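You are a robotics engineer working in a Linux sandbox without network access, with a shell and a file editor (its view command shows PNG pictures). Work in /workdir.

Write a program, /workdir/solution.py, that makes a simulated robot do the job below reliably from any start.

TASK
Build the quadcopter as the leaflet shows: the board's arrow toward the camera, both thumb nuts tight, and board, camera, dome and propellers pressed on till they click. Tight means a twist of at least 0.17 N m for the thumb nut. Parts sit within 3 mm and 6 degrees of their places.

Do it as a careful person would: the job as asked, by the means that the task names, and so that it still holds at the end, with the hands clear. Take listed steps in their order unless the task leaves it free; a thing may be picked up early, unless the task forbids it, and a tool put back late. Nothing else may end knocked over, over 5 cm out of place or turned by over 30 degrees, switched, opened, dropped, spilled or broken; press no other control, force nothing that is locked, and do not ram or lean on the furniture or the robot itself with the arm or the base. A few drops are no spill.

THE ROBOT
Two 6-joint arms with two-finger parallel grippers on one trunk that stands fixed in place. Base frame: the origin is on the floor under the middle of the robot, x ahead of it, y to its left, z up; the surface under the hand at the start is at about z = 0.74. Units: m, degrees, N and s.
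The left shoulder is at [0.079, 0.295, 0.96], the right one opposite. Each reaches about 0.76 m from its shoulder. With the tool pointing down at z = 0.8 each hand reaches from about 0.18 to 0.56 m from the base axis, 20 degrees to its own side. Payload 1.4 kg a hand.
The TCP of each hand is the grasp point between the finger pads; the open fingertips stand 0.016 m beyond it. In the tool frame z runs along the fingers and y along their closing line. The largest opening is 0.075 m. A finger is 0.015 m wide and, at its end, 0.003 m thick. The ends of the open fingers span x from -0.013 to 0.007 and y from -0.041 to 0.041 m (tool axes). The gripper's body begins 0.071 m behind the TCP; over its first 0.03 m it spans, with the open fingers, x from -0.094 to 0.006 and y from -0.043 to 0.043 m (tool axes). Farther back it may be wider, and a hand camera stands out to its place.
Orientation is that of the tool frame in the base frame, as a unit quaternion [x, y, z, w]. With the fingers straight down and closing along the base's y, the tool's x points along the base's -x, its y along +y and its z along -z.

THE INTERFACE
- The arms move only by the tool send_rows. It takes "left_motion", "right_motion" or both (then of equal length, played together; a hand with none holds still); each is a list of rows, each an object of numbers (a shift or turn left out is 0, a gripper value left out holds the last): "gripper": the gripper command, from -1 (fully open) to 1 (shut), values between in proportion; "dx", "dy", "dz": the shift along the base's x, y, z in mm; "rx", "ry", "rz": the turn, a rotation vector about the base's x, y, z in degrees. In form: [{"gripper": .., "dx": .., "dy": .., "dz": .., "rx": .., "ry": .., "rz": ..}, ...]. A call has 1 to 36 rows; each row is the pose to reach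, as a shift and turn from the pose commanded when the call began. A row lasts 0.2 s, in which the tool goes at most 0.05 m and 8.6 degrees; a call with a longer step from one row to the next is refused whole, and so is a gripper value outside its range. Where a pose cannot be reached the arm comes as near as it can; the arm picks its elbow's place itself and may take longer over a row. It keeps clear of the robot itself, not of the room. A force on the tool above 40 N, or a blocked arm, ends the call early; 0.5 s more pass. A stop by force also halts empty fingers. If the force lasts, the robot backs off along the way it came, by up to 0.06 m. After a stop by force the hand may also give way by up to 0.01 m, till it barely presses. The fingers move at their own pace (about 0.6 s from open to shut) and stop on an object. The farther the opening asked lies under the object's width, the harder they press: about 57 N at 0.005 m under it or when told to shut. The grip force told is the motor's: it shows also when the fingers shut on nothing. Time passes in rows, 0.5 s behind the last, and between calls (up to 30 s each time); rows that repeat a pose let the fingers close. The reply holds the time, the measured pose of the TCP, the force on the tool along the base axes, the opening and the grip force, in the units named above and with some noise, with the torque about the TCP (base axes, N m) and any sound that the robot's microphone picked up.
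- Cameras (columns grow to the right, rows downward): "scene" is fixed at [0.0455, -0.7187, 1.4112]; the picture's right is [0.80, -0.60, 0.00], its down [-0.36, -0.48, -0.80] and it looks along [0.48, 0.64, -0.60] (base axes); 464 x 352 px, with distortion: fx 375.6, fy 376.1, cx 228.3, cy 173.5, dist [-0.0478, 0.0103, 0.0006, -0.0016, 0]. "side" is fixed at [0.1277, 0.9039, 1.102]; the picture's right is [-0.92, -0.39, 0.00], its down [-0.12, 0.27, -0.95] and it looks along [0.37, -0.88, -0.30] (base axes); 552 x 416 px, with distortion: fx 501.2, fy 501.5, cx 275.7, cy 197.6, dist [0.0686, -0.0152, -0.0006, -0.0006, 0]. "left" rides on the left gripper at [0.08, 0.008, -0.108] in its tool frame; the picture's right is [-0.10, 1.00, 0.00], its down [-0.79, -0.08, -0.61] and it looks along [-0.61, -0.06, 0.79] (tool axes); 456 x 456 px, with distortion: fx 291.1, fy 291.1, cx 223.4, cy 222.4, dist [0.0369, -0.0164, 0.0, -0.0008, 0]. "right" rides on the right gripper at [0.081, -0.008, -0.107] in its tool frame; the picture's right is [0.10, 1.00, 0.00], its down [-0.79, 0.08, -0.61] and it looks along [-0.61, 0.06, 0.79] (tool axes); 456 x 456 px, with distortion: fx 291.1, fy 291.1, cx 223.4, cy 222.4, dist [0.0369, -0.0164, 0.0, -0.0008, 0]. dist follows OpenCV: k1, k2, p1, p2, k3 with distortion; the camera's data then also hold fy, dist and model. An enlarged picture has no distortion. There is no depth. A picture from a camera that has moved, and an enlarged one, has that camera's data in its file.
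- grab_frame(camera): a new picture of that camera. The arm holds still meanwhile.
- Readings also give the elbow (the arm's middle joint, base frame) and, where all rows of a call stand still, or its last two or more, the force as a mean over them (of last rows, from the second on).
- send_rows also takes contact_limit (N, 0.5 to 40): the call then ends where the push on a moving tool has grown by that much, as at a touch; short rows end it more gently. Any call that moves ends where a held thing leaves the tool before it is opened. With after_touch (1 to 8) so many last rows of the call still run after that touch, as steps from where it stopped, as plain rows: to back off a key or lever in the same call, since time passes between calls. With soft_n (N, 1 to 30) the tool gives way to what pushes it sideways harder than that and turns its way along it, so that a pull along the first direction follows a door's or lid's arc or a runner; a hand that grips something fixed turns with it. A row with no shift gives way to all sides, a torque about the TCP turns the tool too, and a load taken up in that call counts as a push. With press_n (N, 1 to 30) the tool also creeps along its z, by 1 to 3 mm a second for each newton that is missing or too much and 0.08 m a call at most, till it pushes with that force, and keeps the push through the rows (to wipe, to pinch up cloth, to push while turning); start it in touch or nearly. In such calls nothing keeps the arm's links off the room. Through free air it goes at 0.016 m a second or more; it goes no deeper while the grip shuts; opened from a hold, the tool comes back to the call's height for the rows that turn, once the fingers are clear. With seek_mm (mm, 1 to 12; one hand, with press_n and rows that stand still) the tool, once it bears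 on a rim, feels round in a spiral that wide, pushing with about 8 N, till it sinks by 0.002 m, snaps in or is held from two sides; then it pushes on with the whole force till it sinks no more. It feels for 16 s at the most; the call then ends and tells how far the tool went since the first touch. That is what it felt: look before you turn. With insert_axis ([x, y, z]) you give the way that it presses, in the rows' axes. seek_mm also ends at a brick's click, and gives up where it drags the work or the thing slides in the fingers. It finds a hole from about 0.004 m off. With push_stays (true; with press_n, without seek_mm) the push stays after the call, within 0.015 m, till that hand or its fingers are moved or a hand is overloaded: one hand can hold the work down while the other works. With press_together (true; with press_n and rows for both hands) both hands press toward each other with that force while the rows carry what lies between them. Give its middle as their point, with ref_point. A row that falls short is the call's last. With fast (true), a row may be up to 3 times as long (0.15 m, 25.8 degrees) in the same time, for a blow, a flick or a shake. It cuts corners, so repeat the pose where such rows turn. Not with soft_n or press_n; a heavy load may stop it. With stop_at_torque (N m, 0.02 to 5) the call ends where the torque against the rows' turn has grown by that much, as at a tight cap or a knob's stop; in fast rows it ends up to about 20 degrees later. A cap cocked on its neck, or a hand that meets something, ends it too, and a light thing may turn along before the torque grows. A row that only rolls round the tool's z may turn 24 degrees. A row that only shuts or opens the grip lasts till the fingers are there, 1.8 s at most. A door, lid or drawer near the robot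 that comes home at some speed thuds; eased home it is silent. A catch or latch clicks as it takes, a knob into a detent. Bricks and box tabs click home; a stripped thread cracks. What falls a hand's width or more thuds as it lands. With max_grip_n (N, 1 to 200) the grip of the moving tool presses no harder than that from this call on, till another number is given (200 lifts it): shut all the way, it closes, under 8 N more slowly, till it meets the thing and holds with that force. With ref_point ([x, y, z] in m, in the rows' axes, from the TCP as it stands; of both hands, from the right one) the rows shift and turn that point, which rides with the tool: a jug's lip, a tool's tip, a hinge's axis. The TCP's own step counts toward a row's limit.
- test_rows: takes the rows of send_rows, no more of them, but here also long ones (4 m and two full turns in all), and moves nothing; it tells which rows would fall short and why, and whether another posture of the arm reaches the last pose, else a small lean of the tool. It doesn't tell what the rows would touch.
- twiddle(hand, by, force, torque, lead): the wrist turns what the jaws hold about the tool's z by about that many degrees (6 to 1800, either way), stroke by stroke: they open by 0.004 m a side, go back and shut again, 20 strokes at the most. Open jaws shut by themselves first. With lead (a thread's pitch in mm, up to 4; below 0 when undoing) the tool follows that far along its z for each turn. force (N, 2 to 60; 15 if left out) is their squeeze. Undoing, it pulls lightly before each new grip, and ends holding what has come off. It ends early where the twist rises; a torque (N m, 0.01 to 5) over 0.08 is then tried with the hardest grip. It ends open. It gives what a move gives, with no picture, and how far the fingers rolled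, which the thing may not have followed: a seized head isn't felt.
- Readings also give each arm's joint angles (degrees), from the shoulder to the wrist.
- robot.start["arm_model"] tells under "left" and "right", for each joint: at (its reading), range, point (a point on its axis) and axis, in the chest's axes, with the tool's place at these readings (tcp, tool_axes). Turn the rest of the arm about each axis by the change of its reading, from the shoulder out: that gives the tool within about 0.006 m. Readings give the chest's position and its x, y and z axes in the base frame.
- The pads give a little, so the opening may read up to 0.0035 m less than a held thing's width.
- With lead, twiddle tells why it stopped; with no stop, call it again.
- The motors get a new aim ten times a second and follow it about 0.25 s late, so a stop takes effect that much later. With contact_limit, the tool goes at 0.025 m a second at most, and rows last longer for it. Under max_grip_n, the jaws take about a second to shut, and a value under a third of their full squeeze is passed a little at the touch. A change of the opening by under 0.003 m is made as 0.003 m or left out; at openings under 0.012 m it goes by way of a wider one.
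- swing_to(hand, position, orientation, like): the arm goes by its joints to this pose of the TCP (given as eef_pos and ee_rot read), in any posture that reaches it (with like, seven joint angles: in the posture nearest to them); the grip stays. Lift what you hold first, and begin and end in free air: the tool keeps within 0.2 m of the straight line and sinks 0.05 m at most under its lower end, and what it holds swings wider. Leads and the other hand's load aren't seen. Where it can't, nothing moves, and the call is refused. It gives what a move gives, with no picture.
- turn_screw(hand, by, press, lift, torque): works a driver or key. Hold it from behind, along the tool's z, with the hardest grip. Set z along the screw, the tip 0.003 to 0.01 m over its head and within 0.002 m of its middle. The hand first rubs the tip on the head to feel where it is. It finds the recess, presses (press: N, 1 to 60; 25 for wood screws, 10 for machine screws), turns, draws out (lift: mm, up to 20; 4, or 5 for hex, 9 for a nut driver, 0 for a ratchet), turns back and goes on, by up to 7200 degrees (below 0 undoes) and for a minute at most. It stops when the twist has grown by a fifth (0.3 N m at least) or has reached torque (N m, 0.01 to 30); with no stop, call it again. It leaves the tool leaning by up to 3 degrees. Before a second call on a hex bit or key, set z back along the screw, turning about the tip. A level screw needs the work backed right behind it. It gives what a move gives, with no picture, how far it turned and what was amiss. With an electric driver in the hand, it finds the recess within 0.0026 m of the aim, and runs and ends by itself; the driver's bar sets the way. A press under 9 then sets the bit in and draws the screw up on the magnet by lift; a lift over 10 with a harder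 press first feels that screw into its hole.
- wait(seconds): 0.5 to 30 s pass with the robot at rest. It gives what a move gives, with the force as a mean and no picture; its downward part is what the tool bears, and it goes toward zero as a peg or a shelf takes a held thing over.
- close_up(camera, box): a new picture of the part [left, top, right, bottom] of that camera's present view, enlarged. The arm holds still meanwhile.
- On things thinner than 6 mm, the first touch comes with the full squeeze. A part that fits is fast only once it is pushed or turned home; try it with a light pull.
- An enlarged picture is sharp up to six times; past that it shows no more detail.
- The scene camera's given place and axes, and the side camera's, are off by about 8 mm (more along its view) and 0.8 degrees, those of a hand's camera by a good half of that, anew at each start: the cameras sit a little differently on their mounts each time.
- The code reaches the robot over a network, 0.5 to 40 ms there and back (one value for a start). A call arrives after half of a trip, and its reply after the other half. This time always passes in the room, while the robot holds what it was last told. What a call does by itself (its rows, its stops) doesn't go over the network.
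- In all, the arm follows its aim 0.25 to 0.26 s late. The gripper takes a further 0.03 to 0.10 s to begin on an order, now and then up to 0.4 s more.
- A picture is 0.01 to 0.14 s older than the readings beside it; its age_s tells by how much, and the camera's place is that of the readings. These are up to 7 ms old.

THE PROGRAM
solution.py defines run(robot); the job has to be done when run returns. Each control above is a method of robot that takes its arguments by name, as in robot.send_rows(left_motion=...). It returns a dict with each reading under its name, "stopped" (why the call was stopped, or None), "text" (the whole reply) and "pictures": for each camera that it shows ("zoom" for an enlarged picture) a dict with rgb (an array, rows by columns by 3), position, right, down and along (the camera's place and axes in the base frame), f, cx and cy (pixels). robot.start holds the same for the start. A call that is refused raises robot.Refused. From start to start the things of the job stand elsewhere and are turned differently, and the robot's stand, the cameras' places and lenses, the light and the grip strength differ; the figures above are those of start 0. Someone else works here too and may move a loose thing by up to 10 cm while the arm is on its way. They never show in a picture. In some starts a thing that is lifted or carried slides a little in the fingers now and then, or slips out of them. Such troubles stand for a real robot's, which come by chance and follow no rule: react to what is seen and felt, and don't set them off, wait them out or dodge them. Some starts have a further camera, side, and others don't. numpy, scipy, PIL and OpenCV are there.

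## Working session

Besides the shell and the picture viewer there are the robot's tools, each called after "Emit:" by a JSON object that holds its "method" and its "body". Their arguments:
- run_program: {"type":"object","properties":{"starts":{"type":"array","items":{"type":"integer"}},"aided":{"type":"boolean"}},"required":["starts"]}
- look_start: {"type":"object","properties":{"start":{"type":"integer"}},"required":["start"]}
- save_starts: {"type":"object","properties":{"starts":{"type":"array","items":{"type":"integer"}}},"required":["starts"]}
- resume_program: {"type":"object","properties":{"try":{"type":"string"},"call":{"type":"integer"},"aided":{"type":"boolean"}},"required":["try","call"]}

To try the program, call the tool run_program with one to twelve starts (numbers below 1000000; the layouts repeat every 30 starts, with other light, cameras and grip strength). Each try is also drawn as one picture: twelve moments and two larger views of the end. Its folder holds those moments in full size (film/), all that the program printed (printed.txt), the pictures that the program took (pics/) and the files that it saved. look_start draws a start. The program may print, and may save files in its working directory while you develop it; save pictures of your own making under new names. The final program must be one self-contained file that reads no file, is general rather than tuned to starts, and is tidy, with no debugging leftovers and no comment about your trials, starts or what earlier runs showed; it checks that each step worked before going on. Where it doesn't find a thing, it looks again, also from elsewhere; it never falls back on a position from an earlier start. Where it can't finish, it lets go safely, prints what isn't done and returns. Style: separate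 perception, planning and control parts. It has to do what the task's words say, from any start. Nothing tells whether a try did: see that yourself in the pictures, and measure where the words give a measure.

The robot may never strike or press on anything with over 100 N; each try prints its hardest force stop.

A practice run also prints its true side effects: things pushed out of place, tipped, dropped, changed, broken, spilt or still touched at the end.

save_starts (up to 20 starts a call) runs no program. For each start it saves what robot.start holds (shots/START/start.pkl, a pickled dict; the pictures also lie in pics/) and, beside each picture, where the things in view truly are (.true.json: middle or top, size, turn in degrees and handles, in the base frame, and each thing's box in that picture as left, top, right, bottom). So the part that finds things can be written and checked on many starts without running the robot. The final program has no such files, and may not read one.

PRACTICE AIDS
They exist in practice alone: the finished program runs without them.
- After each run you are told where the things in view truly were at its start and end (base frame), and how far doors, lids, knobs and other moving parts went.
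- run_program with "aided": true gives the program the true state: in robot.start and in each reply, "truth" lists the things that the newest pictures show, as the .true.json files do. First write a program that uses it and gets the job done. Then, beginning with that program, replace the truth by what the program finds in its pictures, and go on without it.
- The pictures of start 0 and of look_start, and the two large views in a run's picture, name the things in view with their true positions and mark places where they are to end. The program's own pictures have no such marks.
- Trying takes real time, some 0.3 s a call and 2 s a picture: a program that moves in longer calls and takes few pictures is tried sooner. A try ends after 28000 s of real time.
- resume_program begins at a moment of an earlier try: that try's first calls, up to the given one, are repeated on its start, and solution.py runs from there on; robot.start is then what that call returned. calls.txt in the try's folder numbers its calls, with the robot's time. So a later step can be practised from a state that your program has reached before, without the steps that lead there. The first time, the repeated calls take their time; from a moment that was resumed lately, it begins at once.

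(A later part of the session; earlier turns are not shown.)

```bash
cd /workdir; cat src/g_scene.py
```

```text
# ======================================================================================
# Perception: finding and following the parts
# ======================================================================================

HUES = ('red', 'orange', 'yellow', 'green', 'teal', 'blue', 'purple')
# What gives a part away: the pixels' class, their middle on the part and their radius (mm), and their least area (cm²).
TELLTALES = {'grey hub': ('dark', (0, 0, 10), 65, 45), 'black plate': ('dark', (0, 0, 8), 45, 25),
             'teal battery': ('teal', (0, 0, 25), 40, 7), 'red arm': ('red', (-20, 0, 18), 55, 6),
             'white arm': ('dark', (0, 0, 33), 16, 0.4), 'yellow guard': ('yellow', (16, 0, 10), 55, 3),
             'blue prop': ('blue', (0, 0, 7), 50, 2.5), 'orange prop': ('orange', (0, 0, 7), 50, 2.5),
             'green board': ('green', (0, 0, 10), 22, 2.5), 'red camera': ('red', (0, 0, 18), 15, 1.3),
             'purple nut': ('purple', (0, 0, 18), 14, 1), 'white dome': ('faint', (0, 0, 8), 26, 0.8)}
WHITE_BODY = ('faint', (-25, 0, 15), 50, 1.5)
# The map of the table: its cells' size and their middles, with rows along x and columns along y.
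CELL = 4 * MM
GRID = np.stack(np.meshgrid(np.arange(0.1, 0.86, CELL), np.arange(-0.76, 0.76, CELL), [TABLE], indexing='ij'),
                axis=-1)[:, :, 0].astype(np.float32)
# The share of a model's edges that must show in a picture: to find a part, to follow one, and to do so with more signs.
FOUND, FOLLOWED, FAINT = 0.62, 0.5, 0.38


def white_of(rgb):
    """The table top's colour, from a picture that is mostly of the table."""
    pixels = rgb[:300:3, ::3].reshape(-1, 3).astype(float)
    brightness = pixels.sum(axis=1)
    return np.median(pixels[brightness > np.percentile(brightness, 75)], axis=0)


def colour_masks(view):
    """Which pixels have each of the kit's hues, are dark, or look like the table: with faint edges, or plain."""
    features = view.smooth(0.8)
    chroma = np.linalg.norm(features[..., 1:], axis=2) / (features[..., 0] + 0.08)
    hues = unit((np.array([COLOURS[hue] for hue in HUES]) @ TO_FEATURE.T)[:, 1:])
    nearest = np.argmax(features[..., 1:] @ hues.T, axis=2)
    masks = {hue: (nearest == k) & (chroma > 0.55) for k, hue in enumerate(HUES)}
    masks['dark'] = (chroma <= 0.55) & (features[..., 0] < 0.5)
    masks['table'] = (chroma < 0.16) & (features[..., 0] > 0.55)
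    steepness = np.hypot(*(cv2.Sobel(view.smooth(1.2)[..., 0], cv2.CV_32F, a, 1 - a) / 8 for a in (0, 1)))
    masks['faint'] = (steepness > 0.014) & (cv2.erode(masks['table'].astype(np.uint8), np.ones((3, 3))) > 0)
    masks['plain'] = masks['table'] & (cv2.dilate((steepness > 0.018).astype(np.uint8), disc(4)) == 0)
    return masks


def disc(radius):
    return cv2.getStructuringElement(cv2.MORPH_ELLIPSE, (2 * radius + 1,) * 2)


def silhouette(view, bodies, grow=0):
    mask = np.zeros(view.size[::-1], np.uint8)
    for model, T in bodies:
        pixels = np.clip(view.pixels(apply(T, model.corners)), -5000, 5000).round().astype(np.int32)
        for hull in model.hulls(pixels):
            cv2.fillConvexPoly(mask, cv2.convexHull(hull), 1)
    return cv2.dilate(mask, disc(grow)) > 0


def frame_of(view, model, T):
    """The corners of the pixel box round a model."""
    pixels = view.pixels(apply(T, model.corners))
    return pixels.min(axis=0), pixels.max(axis=0)


def colour_match(view, model, T, others):
    """The share of a model's visible surface that has about the colour it should have, and the share in view."""
    low, high = frame_of(view, model, T)
    xs, ys = (np.linspace(a, b, 28) for a, b in zip(low, high))
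    pixels = np.stack(np.meshgrid(xs, ys), axis=-1).reshape(-1, 2)
    own = np.isfinite(model.cast(T, view.rays(pixels))[0])
    pixels = pixels[own & view.holds(pixels)]
    _, body, expected, _ = cast_all([(model, T), *others], view.rays(pixels))
    if np.sum(body == 0) < 5:
        return 0.0, 0.0
    column, row = pixels[body == 0].round().astype(int).T
    found, expected = view.smooth(0.8)[row, column], expected[body == 0]
    tints = [f[:, 1:] / (f[:, :1] + 0.15) for f in (found, expected)]
    alike = np.linalg.norm(tints[0] - tints[1], axis=1) < 0.25 + 0.5 * np.linalg.norm(tints[1], axis=1)
    ratio = (found[:, 0] + 0.1) / (expected[:, 0] + 0.1)
    return float(np.mean(alike & (ratio > 0.5) & (ratio < 1.9))), float(len(found) / own.sum())


def convincing(view, model, others, fit, second):
    """Whether a fit shows its model: by its edges alone, or else by its colours and a second fit that agrees."""
    return fit.score > FOLLOWED or (fit.score > FAINT and length((second.T - fit.T)[:3, 3]) < 1.5 * MM
                                    and colour_match(view, model, fit.T, others)[0] > 0.5)


def from_above(view, camera, masks, height):
    """Masks of a view laid on the map, as if all that they show were at one height over the table."""
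    seen = apply(inv(camera), GRID + (0, 0, height))
    pixels = np.where((np.linalg.norm(seen, axis=2) < 0.62)[..., None], view.pixels(seen), -9).astype(np.float32)
    return cv2.remap(np.dstack(masks).astype(np.float32), pixels, None, cv2.INTER_LINEAR)


class Scene:
    """Keeps track of the kit's parts through the pictures of the hand cameras."""

    def __init__(self, hands):
        self.hands = hands
        self.parts = [Part(kind, colour) for kind, colour, count in KIT for _ in range(count)]
        self.hub, self.belief = self.parts[0], Belief(hands, self.parts)
        self.glimpses, self.hints, self.bare = [], {str(part): [] for part in self.parts}, None

    def those(self, state=None, kind=None, colour=None):
        return [part for part in self.parts if state in (None, part.state) and kind in (None, part.kind)
                and colour in (None, part.colour)]

    def whole(self, part):
        """The model of a part with all that is mounted on it."""
        return part.model.joined([(p.model, inv(part.T) @ p.T) for p in self.parts if p.rides_on(part)])

    def calibrate(self, hand):
        """Finds the table's colour in a hand's camera, and where that camera truly sits, from the fingers in it."""
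        picture = hand.picture()
        hand.white = white_of(picture['rgb'])
        views = [View(picture, hand.white), View(hand.picture([88, 130, 368, 410]), hand.white)]
        fingers, told, carry = gripper_model(hand.opening), inv(hand.told_mount), adjoint(hand.told_mount)
        T = shift_into_place(views[0], fingers, told, [], 36).T
        fit = refine(views, fingers, T, carry @ spread(4, 0.3) @ carry.T, (), (12, 12, 6, 3), told)
        log('calibrate', hand.name, fit.score, twist_of(told @ inv(fit.T)) / U, hand.white)
        if fit.score > FOUND:
            hand.mount = inv(fit.T)
        return fit.score > FOUND

    def _around(self, hand, view, without=(), riders=False):
        """The gripper and the parts that may show in a view, as models with their poses in the camera."""
        bodies, to_camera = [(gripper_model(hand.opening), inv(hand.mount))], inv(hand.T @ hand.mount)
        bodies += [(gripper_model(other.opening), to_camera @ other.T) for other in self.hands
                   if other is not hand and length(other.T[:3, 3] - hand.T[:3, 3]) < 0.3]
        for part in self.parts:
            left_out = any(part is other or (riders and part.rides_on(other)) for other in without)
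            if part.state != 'unseen' and not left_out and not (part.rides_on(self.hub) and self.hub.state == 'unseen'):
                T = to_camera @ part.T
                low, high = frame_of(view, part.model, T)
                if T[2, 3] > 0.02 and np.all(high > 0) and np.all(low < view.size):
                    bodies.append((part.model, T))
        return bodies

    def _view(self, hand):
        hand.view = View(hand.picture(), hand.white)
        self.belief.note_move(hand)
        return hand.view

    def _zoom(self, hand, model, T, least=0.1):
        """An enlarged view, at least that many metres wide, of a model that is at T in a hand's camera."""
        low, high = (np.clip(corner, 0, hand.view.size) for corner in frame_of(hand.view, model, T))
        side = int(np.clip(max(*(high - low) + 24, least * hand.view.f / T[2, 3]), 76, hand.view.size.min()))
        left, top = np.clip((low + high - side) / 2, 0, hand.view.size - side).astype(int).tolist()
        view = View(hand.picture([left, top, left + side, top + side]), hand.white)
        self.belief.note_move(hand)
        return view

    def look(self, hand):
        """Takes a picture, follows the loose parts in it, and searches it for those that are missing."""
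        view = self._view(hand)
        eye = (hand.T @ hand.mount)[:3, 3]
        loose = sorted(self.those('loose'), key=lambda part: length(part.T[:3, 3] - eye))
        if not any([self._follow(hand, view, part) for part in loose]) and len(loose) > len(self.those('loose')) + 1:
            # When nothing is where it should be, the picture was taken while the arm still swayed.
            for part in loose:
                part.state = 'loose'
            return
        masks = colour_masks(view)
        for kind, colour, _ in KIT:
            for part in self.those('unseen', kind, colour):
                spots = self._seeds(hand, TELLTALES[str(part)], masks, self._around(hand, view))
                if not any(self._try(hand, view, part, spot) for spot in spots):
                    break
            if not self.those('unseen', kind, colour):
                self.hints[f'{colour} {kind}'].clear()
        if self.bare is None:
            self.glimpses.append((hand, hand.angles, masks['plain']))
        show(self, hand, view, 'look')

    def inspect(self, hand, part):
        """Looks closely at a loose or mounted part; true if it is about where it was thought to be."""
        view = self._zoom(hand, self.whole(part), self.belief.expect(hand, part)[0])
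        found = self._follow(hand, view, part)
        show(self, hand, view, 'inspect')
        return found

    def _follow(self, hand, view, part):
        """Fits a part near its expected place, and tells whether it is there; None if too little of that is in view.

        A part that is clearly not there counts as unseen again.
        """
        model, (T, covariance) = self.whole(part), self.belief.expect(hand, part)
        low, high = frame_of(view, model, T)
        if T[2, 3] < 0.02 or length(T[:3, 3]) > 0.6 or np.any(high < 0) or np.any(low > view.size):
            return None
        others, scale = self._around(hand, view, [part], riders=True), view.f / T[2, 3]
        share = colour_match(view, model, T, others)[1]
        if share < 0.2 and len(Outline(view, model, T, others)) < 100:
            return None
        reach = 3 * math.sqrt(np.linalg.eigvalsh(covariance[:3, :3])[-1]) * scale
        start = shift_into_place(view, model, T, others, reach).T if reach > 7 else T
        fit = moved = refine([view], model, start, 2 * covariance, others, (8, 5, 3), T)
        log('follow', hand.name, part, share, reach, fit.score, fit.count, self.belief.surprise(hand, part, fit), twist_of(inv(T) @ fit.T) / U)
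        if fit.count < 10:
            return None
        if fit.score < FOUND or self.belief.surprise(hand, part, fit) > 25:
            yaws = (-14, -7, 0, 7, 14) if part.period else (0,)
            start = max((shift_into_place(view, model, T @ place(yaw=yaw), others, reach + 12 * MM * scale)
                         for yaw in yaws), key=lambda trial: trial.score).T
            moved = refine([view], model, start, covariance + spread((10, 10, 0.3), (0.3, 0.3, 10)), others, (10, 6, 3), T)
            log('moved?', moved.score, twist_of(inv(T) @ moved.T) / U)
            if (share > 0.4 or moved.count > 150) and moved.score > max(FOUND, fit.score + (0.05 if fit.score < FOUND else -0.03)):
                self.belief.doubt(part.root, 10, 10)
                fit = moved
        if convincing(view, model, others, fit, moved) and self.belief.surprise(hand, part, fit) < 40:
            self.belief.update(hand, part, fit)
            return True
        if part.state == 'loose' and share > 0.6 and length(T[:3, 3]) < 0.45:
            log('LOST', part)
            part.state = 'unseen'
        return False

    @staticmethod
    def _seeds(hand, telltale, masks, known):
        """Places on the table where pixels that no known body explains suggest a part, the likeliest first."""
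        view, (name, point, radius, least) = hand.view, telltale
        unexplained = ~silhouette(view, known, 5 if name == 'faint' else 3)
        layers = from_above(view, hand.T @ hand.mount, [masks[name] & unexplained, masks['table'] & unexplained,
                                                        unexplained], point[2] * MM)
        sigma = 0.6 * radius * MM / CELL
        area = cv2.GaussianBlur(layers[..., 0], (0, 0), sigma) * 2 * math.pi * (100 * sigma * CELL) ** 2
        round_about = cv2.blur(layers, (int(2 * (radius + 25) * MM / CELL),) * 2)
        peaks = ((area == cv2.dilate(area, np.ones((int(sigma) * 2 + 1,) * 2))) & (area > least)
                 & (round_about[..., 1] > 0.25 * round_about[..., 2]))
        return GRID[peaks][np.argsort(-area[peaks])] + (0, 0, point[2] * MM)

    def _try(self, hand, view, part, spot):
        """Tests whether a missing part stands at a spot, at any yaw, and confirms that in an enlarged picture."""
        others, camera, model = self._around(hand, view), hand.T @ hand.mount, self.whole(part)
        _, point, radius, _ = TELLTALES[str(part)]
        reach = (0.35 * radius + 9) * MM * view.f / apply(inv(camera), spot)[2]
        starts = (inv(camera) @ place(*spot, yaw) @ pose(None, -np.array(point) * MM)
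                  for yaw in np.arange(0, part.period or 1, 15))
        trials = [shift_into_place(view, model, T, others[:1], reach) for T in starts]
        if max(trial.score for trial in trials) < 0.28:
            return False
        last, fits = part.local, []
        for T in (trial.T for trial in sorted(trials, key=lambda trial: -trial.score * trial.count)[:3]):
            part.local = place(*(camera @ T)[:2, 3], TABLE, yaw_of(camera @ T))
            self.belief.forget(part, 15, 10)
            prior, covariance = self.belief.expect(hand, part)
            fits.append((refine([view], model, T, covariance, others, (10, 6, 3), prior), part.local, prior, covariance))
        fit, part.local, prior, covariance = max(fits, key=lambda entry: entry[0].score)
        colour, share = colour_match(view, model, fit.T, others)
        log('try', hand.name, part, (camera @ fit.T)[:3, 3] * 100, yaw_of(camera @ fit.T), max(t.score for t in trials), fit.score, fit.count, colour, share)
        if fit.score > 0.66 and fit.count > 15 and colour > 0.4:
            self.hints[str(part)].append((fit.score * min(fit.count, 100), part.middle))
        if fit.score > 0.56 and colour > 0.4 and share > (0.8 if part.colour == 'white' else 0.55):
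            zoom = self._zoom(hand, model, fit.T)
            fit = refine([zoom], model, fit.T, covariance, others, (12, 8, 5, 3), prior)
            log('confirm', part, fit.score, fit.count, colour_match(zoom, model, fit.T, others), self.belief.surprise(hand, part, fit))
            show(self, hand, zoom, 'confirm', [(model, fit.T)])
            if fit.score > (0.55 if part.kind == 'dome' else FOUND) and self.belief.surprise(hand, part, fit) < 25:
                part.state, part.sought = 'loose', False
                self.belief.update(hand, part, fit)
                return True
        part.local = last
        return False

    def _guesses(self, hand, part):
        """Poses in a hand's camera for a part that was lost: in each lie, on the table or on other things."""
        camera, masks = hand.T @ hand.mount, colour_masks(hand.view)
        for telltale in [TELLTALES[str(part)]] + [WHITE_BODY] * (str(part) == 'white arm'):
            unlike = [other for other in self.parts if telltale[0] in HUES and other.colour != part.colour]
            spots = self._seeds(hand, telltale, masks, self._around(hand, hand.view, unlike))
            nearest = sorted(spots, key=lambda spot: length(spot - part.middle))[:3]
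            for spot, lie, height in itertools.product(nearest, part.lies, (0, 0.022, 0.044)):
                point, ray = apply(lie, np.array(telltale[1]) * MM), spot - camera[:3, 3]
                at = spot + ray * (TABLE + height + point[2] - spot[2]) / ray[2]
                for yaw in range(0, 360 if abs(lie[2, 2]) < 0.5 else part.period or 1, 15):
                    yield inv(camera) @ place(*at, yaw) @ pose(None, -point) @ lie

    def find_askew(self, hand, part):
        """Searches a hand's last view for a lost part that may have fallen over, or onto other things."""
        view, model, others = hand.view, part.model, self._around(hand, hand.view)
        trials = [shift_into_place(view, model, T, others[:1], 0.03 * view.f / T[2, 3])
                  for T in self._guesses(hand, part) if T[2, 3] > 0.05]
        fits = [refine([view], model, trial.T, spread(8, 15), others, (10, 6, 4, 3))
                for trial in sorted(trials, key=lambda trial: -trial.score * trial.count ** 0.5)[:14]]
        fits = [fit for fit in fits if fit.score > FOUND and fit.count > 20
                and min(colour_match(view, model, fit.T, others)) > 0.55]
        log('askew?', part, len(trials), [round(fit.score, 2) for fit in fits])
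        if fits:
            best = sorted(fits, key=lambda fit: -fit.score)[:5]
            zoom = self._zoom(hand, model, best[0].T)
            fit = max((refine([zoom], model, fit.T, spread(8, 10), others, (16, 12, 8, 5, 3)) for fit in best),
                      key=lambda fit: fit.score * min(fit.count, 60))
            T = hand.T @ hand.mount @ fit.T
            log('askew', part, fit.score, fit.count, T[:3, 3] * 100, tilt_of(T), (apply(T, model.corners)[:, 2].min() - TABLE) / MM)
            show(self, hand, zoom, 'askew', [(model, fit.T)])
            if fit.score > 0.66 and fit.count > 40 and -8 * MM < apply(T, model.corners)[:, 2].min() - TABLE < 0.06:
                part.lie_at(T)
                part.sought = False
                self.belief.forget(part, 4, 4)

    def hint(self, part, visited):
        """The likeliest spot, away from those visited, at which a part like this seemed to show; or None."""
        taken = visited + [other.middle for other in self.those(None, part.kind) if other.state != 'unseen']
        hints = [hint for hint in self.hints[str(part)] if all(length((hint[1] - at)[:2]) > 0.035 for at in taken)]
        return max(hints, key=lambda hint: hint[0], default=(0, None))[1]

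    def inspect_held(self, hand):
        """Fits the held part in the fingers; false if it should show there and does not."""
        part = hand.held
        model, T, taken = self.whole(part), inv(hand.mount) @ part.local, inv(hand.mount) @ hand.taken
        view = hand.zoom = self._zoom(hand, model, T, 0.12)
        others = self._around(hand, view, [part], riders=True)
        fit = max((refine([view], model, T, spread((1, 1, 0.3), (1, 1, 3)), others, reaches, taken)
                   for reaches in ((4, 3), (12, 8, 5, 3))), key=lambda f: f.score)
        free = refine([view], model, fit.T, spread(4, 6), others, (12, 8, 5, 3))
        if free.score < FOUND:
            start = shift_into_place(view, model, T, others, 10 * MM * view.f / T[2, 3]).T
            free = max(free, refine([view], model, start, spread(6, 10), others, (24, 16, 10, 5, 3), T),
                       key=lambda f: f.score)
        log('held', part, fit.score, fit.count, twist_of(inv(taken) @ fit.T) / U, 'free', free.score, twist_of(inv(taken) @ free.T) / U)
        if free.score > max(FOLLOWED, fit.score + 0.06):
            fit, hand.taken = free, hand.mount @ free.T
        there = convincing(view, model, others, fit, free)
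        if there:
            part.local = hand.mount @ fit.T
        show(self, hand, view, 'held')
        return there or fit.count < 10

    def inspect_target(self, hand, part):
        """Follows what the held part is to go on, in the same picture or else in its own; false if it is missed."""
        found = self._follow(hand, hand.zoom, part)
        show(self, hand, hand.zoom, 'held')
        if not found:
            self.look(hand)
            found = part.root.state != 'unseen' and self.inspect(hand, part.root) is not False
        return found

    def misfit(self, hand, part, seat):
        """How a mounted part lies off its seat, as a twist; None if it can't be made out."""
        T = self.belief.expect(hand, part)[0]
        view = self._zoom(hand, part.model, T, 0.12)
        self._follow(hand, view, self.hub)
        T = self.belief.expect(hand, part)[0]
        fit = refine([view], part.model, T, spread((0.7, 0.7, 3), (3, 3, 5)), self._around(hand, view, [part]), (16, 10, 5, 3))
        off = twist_of(inv(self.belief.expect(hand, part.parent)[0] @ seat) @ fit.T)
        log('misfit', part, fit.score, fit.count, off / U)
        show(self, hand, view, 'seat')
        return off if fit.score > FOLLOWED else None

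    def map_table(self):
        """Finds the cells of the map with plain table top or a part in them, and with nothing else above."""
        votes, own = np.zeros((3, *GRID.shape[:2])), np.zeros(GRID.shape[:2], np.uint8)
        for hand, angles, plain in self.glimpses:
            camera = hand.gauge.truly(angles)[0] @ hand.mount
            bodies = [(part.model, inv(camera) @ part.T) for part in self.those('loose')]
            bodies = [(gripper_model(WIDE), inv(hand.mount))] + [(model, T) for model, T in bodies if T[2, 3] > 0.1]
            vote = np.where(plain, 1, -1) * ~silhouette(hand.view, bodies, 9)
            votes += [from_above(hand.view, camera, [vote], height) for height in (0, 0.02, 0.04)]
        for part in self.those('loose'):
            cells = np.rint((apply(part.T, part.model.corners) - GRID[0, 0])[:, 1::-1] / CELL).astype(np.int32)
            cv2.fillConvexPoly(own, cv2.convexHull(cells), 1)
        bare = (votes[0] > 0.3) & np.all(votes > -0.3, axis=0) | cv2.dilate(own, disc(5)) & (votes[0] > -0.3) | own
        _, labels, stats, _ = cv2.connectedComponentsWithStats(1 - cv2.morphologyEx(bare, cv2.MORPH_CLOSE, disc(2)))
        bare = ((labels == 0) | (stats[labels, cv2.CC_STAT_AREA] < 60)).astype(np.uint8)
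        _, labels, stats, _ = cv2.connectedComponentsWithStats(cv2.morphologyEx(bare, cv2.MORPH_OPEN, disc(6)))
        self.bare = labels == 1 + np.argmax(stats[1:, cv2.CC_STAT_AREA])
```

```bash
cd /workdir; cat src/i_hand.py; sed -n 1,250p src/j_job.py
```

```text
# ======================================================================================
# Control: moving one hand
# ======================================================================================

def camera_pose(picture):
    u, _, vt = np.linalg.svd(np.array([picture['right'], picture['down'], picture['along']], float).T)
    return pose(u @ vt, picture['position'])


class Hand:
    """Moves one tool through true poses, allowing for the arm's errors and for its joints' friction."""

    def __init__(self, robot, name):
        self.robot, self.name, self.side = robot, name, 1 if name == 'left' else -1
        self.linkage = Linkage(robot.start['arm_model'][name], np.array(robot.start['chest position']))
        self.gauge = Gauge(self.linkage)
        self.friction, self.bias = np.array([0.15, 0.34, 0.15, 0.15, 0.2, 0.22]), np.zeros(6)
        self.held, self.taken, self.width, self.balks = None, None, None, 0
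        self.clicked = self.pressing = self.swaying = False
        self._note(robot.start)
        self.command, self.in_step = self.read, False
        self.told_mount = inv(self.read) @ camera_pose(robot.start['pictures'][name])
        self.mount, self.white, self.view, self.zoom = self.told_mount, None, None, None

    def _note(self, reply):
        self.reply, self.opening = reply, reply[self.name + '_width']
        self.clicked |= any(sound in str(reply.get('heard')) for sound in ('snap', 'click'))
        self.read = pose(Rotation.from_quat(reply[self.name + '_ee_rot']).as_matrix(), reply[self.name + '_eef_pos'])
        return reply

    @property
    def angles(self):
        return self.linkage.solve(self.read)

    @property
    def T(self):
        return self.gauge.truly(self.angles)[0]

    @property
    def gripping(self):
        return self.reply[self.name + '_grasp_force'] > 5

    @property
    def holding(self):
        """Whether the fingers still stand as they did on the part that they took."""
        return self.gripping and self.opening > max(self.width - 0.007, 0.004)

    def picture(self, box=None):
        """A picture of this hand's camera, enlarged if a box is given; it is taken anew while the arm still sways."""
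        for _ in range(5):
            if self.swaying:
                self._note(self.robot.wait(seconds=0.5))
            if box is None:
                picture = self.robot.grab_frame(camera=self.name)['pictures'][self.name]
            else:
                picture = self.robot.close_up(camera=self.name, box=box)['pictures']['zoom']
            before, self.read = self.read, camera_pose(picture) @ inv(self.told_mount)
            self.swaying = length((self.read - before)[:3, 3]) > 0.8 * MM
            if not self.swaying:
                break
        return picture

    def _rows(self, commands, step):
        """Splits a path of commanded poses into steps that are short enough."""
        before = self.command
        for T in commands:
            shift, swing = T[:3, 3] - before[:3, 3], turn_of(T[:3, :3] @ before[:3, :3].T)
            n = max(1, math.ceil(length(shift) / step), math.ceil(length(swing) / (8.3 * DEG)))
            yield from (pose(turn(swing * k / n) @ before[:3, :3], before[:3, 3] + shift * k / n)
                        for k in range(1, n + 1))
            before = T

    def _send(self, commands, opening=None, **options):
        rows = []
        for T in commands:
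            values = np.r_[(T[:3, 3] - self.command[:3, 3]) / MM, turn_of(T[:3, :3] @ self.command[:3, :3].T) / DEG]
            rows.append(dict(zip(('dx', 'dy', 'dz', 'rx', 'ry', 'rz'), values.round(3).tolist())))
            if opening is not None:
                rows[-1]['gripper'] = float(np.clip(1 - 2 * opening / WIDE, -1, 1))
        reply = self._note(self.robot.send_rows(**{self.name + '_motion': rows}, **options))
        self.command, self.swaying = commands[-1], length((commands[-1] - self.command)[:3, 3]) > 0.04
        log('rows', self.name, len(rows), options, reply)
        if reply['stopped'] or 'press_n' in options:
            self.command, self.in_step = self.read, False
        elif 'out of reach' in reply['text']:
            self.command, self.in_step = self.linkage.frames(self.angles + self.bias)[0], False
        return reply

    def get_in_step(self):
        """Makes the commanded pose a known one again, if the arm can take it; for free air only."""
        if not self.in_step:
            T = self.read
            with contextlib.suppress(self.robot.Refused):
                self._note(self.robot.swing_to(hand=self.name, position=T[:3, 3].tolist(),
                                               orientation=Rotation.from_matrix(T[:3, :3]).as_quat().tolist(),
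                                               like=self.reply[self.name + '_joint angles']))
                self.command, self.in_step = T, True

    def follow(self, poses, step=0.045, opening=None, free=True, **options):
        """Goes through true poses, by at most step a row; false if the move was stopped."""
        before, lead, commands = self.angles, np.zeros(6), []
        for T in poses:
            q = self.gauge.joints(T)
            lead = np.clip(lead + (q - before) / 0.15, -1, 1)
            commands.append(self.linkage.frames(q + self.bias + lead * self.friction)[0])
            before = q
        rows = list(self._rows(commands, step))
        while rows:
            turned = [length(turn_of(T[:3, :3] @ self.command[:3, :3].T)) > 160 * DEG for T in rows[:36]]
            n = turned.index(True) if any(turned) else len(turned)
            stopped = self._send(rows[:n], opening, **options)['stopped']
            if stopped:
                # A finger that still touched a part which was let go stops the call as it comes clear.
                return self.held is None and 'left the tool' in stopped and self.line(poses[-1], free=False)
            rows = rows[n:]
        log('Q', self.name, free, self.in_step, self.held is not None, before, self.angles, lead, self.bias, self.friction)
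        if free and self.in_step and before[2] > 60:
            miss = np.clip(before - self.angles, -0.4, 0.4)
            self.bias = np.clip(self.bias + 0.15 * miss, -1.5, 1.5)
            self.friction = np.clip(self.friction + 0.1 * miss * lead, 0.03, 1.0)
        return True

    def line(self, goal, step=0.03, **options):
        """Goes to a pose along a straight line."""
        start = self.T
        shift, swing = goal[:3, 3] - start[:3, 3], turn_of(goal[:3, :3] @ start[:3, :3].T)
        n = max(1, math.ceil(length(shift) / step))
        return self.follow([pose(turn(swing * k / n) @ start[:3, :3], start[:3, 3] + shift * k / n)
                            for k in range(1, n + 1)], **options)

    def sweep(self, goal):
        """Poses on the way to a goal, as the joints would go there."""
        start, end = self.angles, self.gauge.joints(goal)
        poses = [self.gauge.truly(start + (end - start) * s)[0] for s in np.linspace(0, 1, 5)]
        n = 4 * max(max(length(b[:3, 3] - a[:3, 3]) / 0.043, length(turn_of(b[:3, :3] @ a[:3, :3].T)) / (7.6 * DEG))
                    for a, b in zip(poses, poses[1:]))
        return [self.gauge.truly(start + (end - start) * s)[0] for s in np.linspace(0, 1, math.ceil(n) + 2)[1:]]

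    def set_opening(self, opening):
        return self._send([self.command], opening)

    def press(self, force):
        """Pushes straight down with a force, which stays until the hand is moved."""
        self._send([self.command] * 12, press_n=force, insert_axis=[0, 0, -1], push_stays=True)
        self.pressing = force > 1

    def ease(self):
        if self.pressing:
            self.press(1)

    def shove(self, force):
        """Pushes down harder than press can, by aiming deep and stopping at a force."""
        self.pressing = self.line(raised(self.T, -0.08), free=False, contact_limit=force)
        self.ease()

    @property
    def torque(self):
        """The torque that resists a clockwise turn about the vertical."""
        return self.reply[self.name + '_torque'][2]
# ======================================================================================
# Control: moving over the table, searching, and moving parts about
# ======================================================================================

# Where a hand looks from (x, y to its own side, z, heading to its own side, tilt); the first is where it rests.
STATIONS = [(0.27, 0.42, 0.97, 15, 0), (0.28, 0.12, 0.97, -15, 0), (0.46, 0.16, 0.94, -15, 8),
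            (0.47, 0.4, 0.94, 10, 8), (0.33, 0.2, 0.93, -95, 0), (0.56, 0.28, 0.93, 0, 22), (0.55, 0.1, 0.93, -20, 25),
            (0.4, 0.3, 0.95, 0, 0)]
# The height over the table above which nothing of the kit stands.
CARRY = 0.085


class Setback(Exception):
    """A step went wrong; it may be tried again."""


def station(hand, index):
    """The pose of a station, drawn in as far as the arm's reach asks."""
    x, y, z, heading, tilt = STATIONS[index]
    poses = [aimed((x - back, y * hand.side, z), heading * hand.side, tilt) for back in np.arange(0, 0.08, 0.01)]
    return next((T for T in poses if hand.gauge.margin(T) > 8), max(poses, key=hand.gauge.margin))


class Handler:
    """Brings the hands to places, looks for parts, picks them up and sets them down."""

    def __init__(self, robot):
        self.hands = [Hand(robot, name) for name in HANDS]
        self.scene, self.planner = Scene(self.hands), None

    def other(self, hand):
        return self.hands[1] if hand is self.hands[0] else self.hands[0]

    @staticmethod
    def lowest(hand, T):
        """The height over the table of the lowest point of the gripper or of what it holds, with the tool at T."""
        load = [] if hand.held is None else [apply(hand.held.local, hand.held.model.corners)]
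        return apply(T, np.vstack([GRIPPER_POINTS + GRIPPER_SLIDES * hand.opening, *load]))[:, 2].min() - TABLE

    def above(self, hand, T, height=CARRY):
        return raised(T, max(0.0, height - self.lowest(hand, T)))

    @staticmethod
    def go(hand, goal, **options):
        if not hand.line(goal, **options):
            raise Setback(f'the {hand.name} hand was stopped')

    def go_exactly(self, hand, goal):
        """Goes slowly to a pose, and makes up for what the hand then falls short of it or overshoots."""
        aim = goal
        for attempt in range(5):
            self.go(hand, aim, step=0.012, free=attempt == 0)
            miss = goal[:3, 3] - hand.T[:3, 3]
            log('take error', twist_of(inv(goal) @ hand.T) / U)
            if length(miss) < 2.3 * MM:
                return
            aim = pose(None, np.clip(0.6 * miss, -3 * MM, 3 * MM)) @ aim
        if length(miss) > 5 * MM:
            raise Setback(f'something is in the way of the {hand.name} hand')

    def rise(self, hand):
        if self.lowest(hand, hand.T) < CARRY - 0.01:
            self.go(hand, self.above(hand, hand.T), free=False)

    def travel(self, hand, goal, opening=None):
        """Rises, if need be, and goes over everything to a pose."""
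        self.rise(hand)
        hand.get_in_step()
        if not hand.follow([self.above(hand, T) for T in hand.sweep(self.above(hand, goal))], opening=opening):
            raise Setback(f'the {hand.name} hand was stopped on its way')

    def rest(self, hand):
        if length(hand.T[:2, 3] - station(hand, 0)[:2, 3]) > 0.03:
            self.travel(hand, station(hand, 0), None if hand.held else WIDE)

    def look_from(self, hand, T):
        self.rest(self.other(hand))
        self.travel(hand, T, WIDE)
        self.scene.look(hand)

    def survey(self):
        """Calibrates both cameras and looks over the table."""
        for hand in self.hands:
            self.rest(self.other(hand))
            for index in (2, 7, 3):
                self.travel(hand, station(hand, index), WIDE)
                if self.scene.calibrate(hand):
                    break
            for index in (2, 6, 1, 4, 0, 3, 5):
                self.look_from(hand, station(hand, index))
        for part in self.scene.parts:
            if part.state == 'unseen':
                self.search(part)
        self.scene.map_table()
        self.planner = Planner(self.scene)

    def viewpoints(self, spot):
        """Hands and their poses that show a spot from various sides."""
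        for swing, hand in itertools.product((0, 50, -50), sorted(self.hands, key=lambda h: -h.side * spot[1])):
            heading = math.degrees(math.atan2(*(spot - hand.linkage.foot)[1::-1])) + swing
            poses = (aimed(spot, heading, tilt) @ place(0.022, 0, -0.175) for tilt in range(0, 50, 10))
            yield from itertools.islice(((hand, T) for T in poses if hand.gauge.margin(T) > 6), 1)

    def search(self, part):
        """Looks for a missing part where it seemed to show, where it was last, and then everywhere."""
        def missing():
            return len(self.scene.those('unseen', part.kind, part.colour))

        before, visited = missing(), []
        views = [] if part.local is None else list(itertools.islice(self.viewpoints(part.middle), 3))
        views += [(hand, station(hand, index)) for hand in self.hands for index in (2, 6, 5, 3, 7, 1, 4, 0)]
        while views and missing() >= before:
            spot = self.scene.hint(part, visited)
            if spot is not None and len(visited) < 6:
                visited.append(spot)
                views[:0] = itertools.islice(self.viewpoints(spot), 2)
            hand, T = views.pop(0)
            self.look_from(hand, T)
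            if missing() >= before and part.state == 'unseen' and part.local is not None:
                self.scene.find_askew(hand, part)
        part.sought = missing() >= before

    def approach(self, move, opening):
        """Comes down to a part, looking again on the way."""
        hand, part, planned = move.hand, move.part, move.part.T
        self.rest(self.other(hand))
        self.travel(hand, planned @ move.tool, opening)
        self.scene.look(hand)
        if part.root.state != 'unseen':
            self.scene.inspect(hand, part)
        if part.root.state == 'unseen':
            raise Setback(f'the {part} is not where it was')
        if length(part.T[:3, 3] - planned[:3, 3]) > 0.012 or not self.planner.can_take(move):
            raise Setback(f'the {part} does not lie as planned')
        top = apply(part.T, part.model.corners)[:, 2].max() - TABLE
        self.go(hand, self.above(hand, part.T @ move.tool, top + 0.008))
        if not self.scene.inspect(hand, part):
            raise Setback(f'the {part} is not where it was')
        self.go_exactly(hand, part.T @ move.tool)

    def rake(self, move):
        """Draws a part nearer with the shut fingertips, and looks whether it came along."""
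        hand, part = move.hand, move.part
        self.approach(move, 0)
        before, start = part.T, raised(part.T @ move.tool, -3 * MM)
        part.state, part.local = 'unseen', move.goal
        self.go(hand, start, free=False)
        self.go(hand, pose(None, move.stroke) @ start, step=0.005, free=False)
        self.go(hand, pose(None, -0.005 * unit(move.stroke)) @ raised(hand.T, 0.012), free=False)
        self.search(part)
        log('RAKED', part, part.state, before[:2, 3] * 100, yaw_of(before), part.T[:2, 3] * 100, yaw_of(part.T), move.goal[:2, 3] * 100, yaw_of(move.goal))
        if length(part.T[:3, 3] - before[:3, 3]) < 8 * MM:
            raise Setback(f'the {part} did not come along')

    def grip(self, move):
        """Shuts the fingers on a part, and checks by their opening that they have it."""
        hand, part = move.hand, move.part
        self.approach(move, move.width + 2 * TAKE_GAP)
        hand.set_opening(0)
        log('gripped', part, hand.opening / MM, move.width / MM)
        if not -0.005 < hand.opening - move.width < 0.003:
            hand.set_opening(move.width + 2 * TAKE_GAP)
            self.scene.belief.doubt(part.root, 5, 5)
            raise Setback(f'the fingers missed the {part}')

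    def take(self, move):
        hand, part = move.hand, move.part
        self.grip(move)
        local = inv(hand.T) @ part.T
        local[1, 3] -= (local @ move.tool)[1, 3]
        part.state, part.parent, part.local = 'held', hand, local
        hand.held, hand.taken, hand.width, hand.balks = part, local, hand.opening, 0
        self.go(hand, self.above(hand, hand.T))
        self.check_held(hand)

    def check_held(self, hand, target=None):
        """Sees how the part lies in the fingers, and where the target is."""
        if not hand.holding or not self.scene.inspect_held(hand):
            raise Setback(f'the {hand.held} is not held as it should be')
        if target is not None and not self.scene.inspect_target(hand, target):
            raise Setback(f'the {target} is not where it was')

    def let_go(self, hand, parent=None):
        part, T = hand.held, hand.held.T
        hand.set_opening(hand.opening + 2 * LEAVE_GAP + 2 * MM)
        hand.held, part.parent, part.state = None, parent, 'mounted' if parent else 'loose'
        part.local = place(*T[:2, 3], TABLE, yaw_of(T)) if parent is None else inv(parent.T) @ T
        self.scene.belief.forget(part, 2, 3)

    def bring(self, move, goal):
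        """Carries the held part over a goal, and checks that there still is room."""
        hand = move.hand
        self.rest(self.other(hand))
        self.planner.can_leave(move, goal())
        self.travel(hand, goal() @ move.tool)
        self.scene.look(hand)
        self.check_held(hand)
        if self.scene.hub.state == 'unseen' or not self.planner.can_leave(move, goal()):
            raise Setback(f'there is no room for the {move.part}')

    def set_down(self, move):
        hand = move.hand
        self.bring(move, lambda: move.goal)
        T = move.goal @ move.tool
        self.go(hand, raised(T, 0.01 - self.lowest(hand, T)))
        self.check_held(hand)
        self.go(hand, raised(T, -0.001 - self.lowest(hand, T)), step=0.005, free=False)
        log('DOWN', self.lowest(hand, hand.T) / MM)
        if self.lowest(hand, hand.T) > 6 * MM:
            raise Setback(f'something lies under the {move.part}')
        self.let_go(hand)
        if tilt_of(move.goal) > 20:
            move.part.state, move.part.local = 'unseen', move.goal
        if abs(hand.T[2, 1]) > 0.5:
            # One finger is under the part, and has to be drawn out first.
            self.go(hand, hand.T @ place(z=-0.03), free=False)
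        self.rise(hand)
        self.scene.look(hand)


# ======================================================================================
# Control: building
# ======================================================================================

# The twist beyond that of the running nut at which it counts as tight (N m); the margin is for the reading's noise.
TIGHT = 0.25
# The pushes that are tried in turn until a part clicks (N).
PUSHES, SHOVE = (15, 23, 30), 33
MOST_STEPS, MOST_SETBACKS = 160, 30


def on_nut(nut, heading):
    """The tool pose for turning a nut on its stud."""
    return aimed(nut.T[:3, 3] + (0, 0, 21.5 * MM), heading) @ place(2 * MM)


class Builder(Handler):
    """Fills the leaflet's seats in their order."""

    def __init__(self, robot):
        super().__init__(robot)
        self.steps = leaflet(self.scene.hub)
        self.running = {hand: [0.08] for hand in self.hands}
        self.troubles = (Setback, robot.Refused)

    def mount(self, move):
        """Puts the held part into its seat, clicks it home if it is of that kind, and checks it there."""
        hand, part, seat = move.hand, move.part, move.seat
        seat.turn_like(move.goal)
        self.bring(move, lambda: seat.T)
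```

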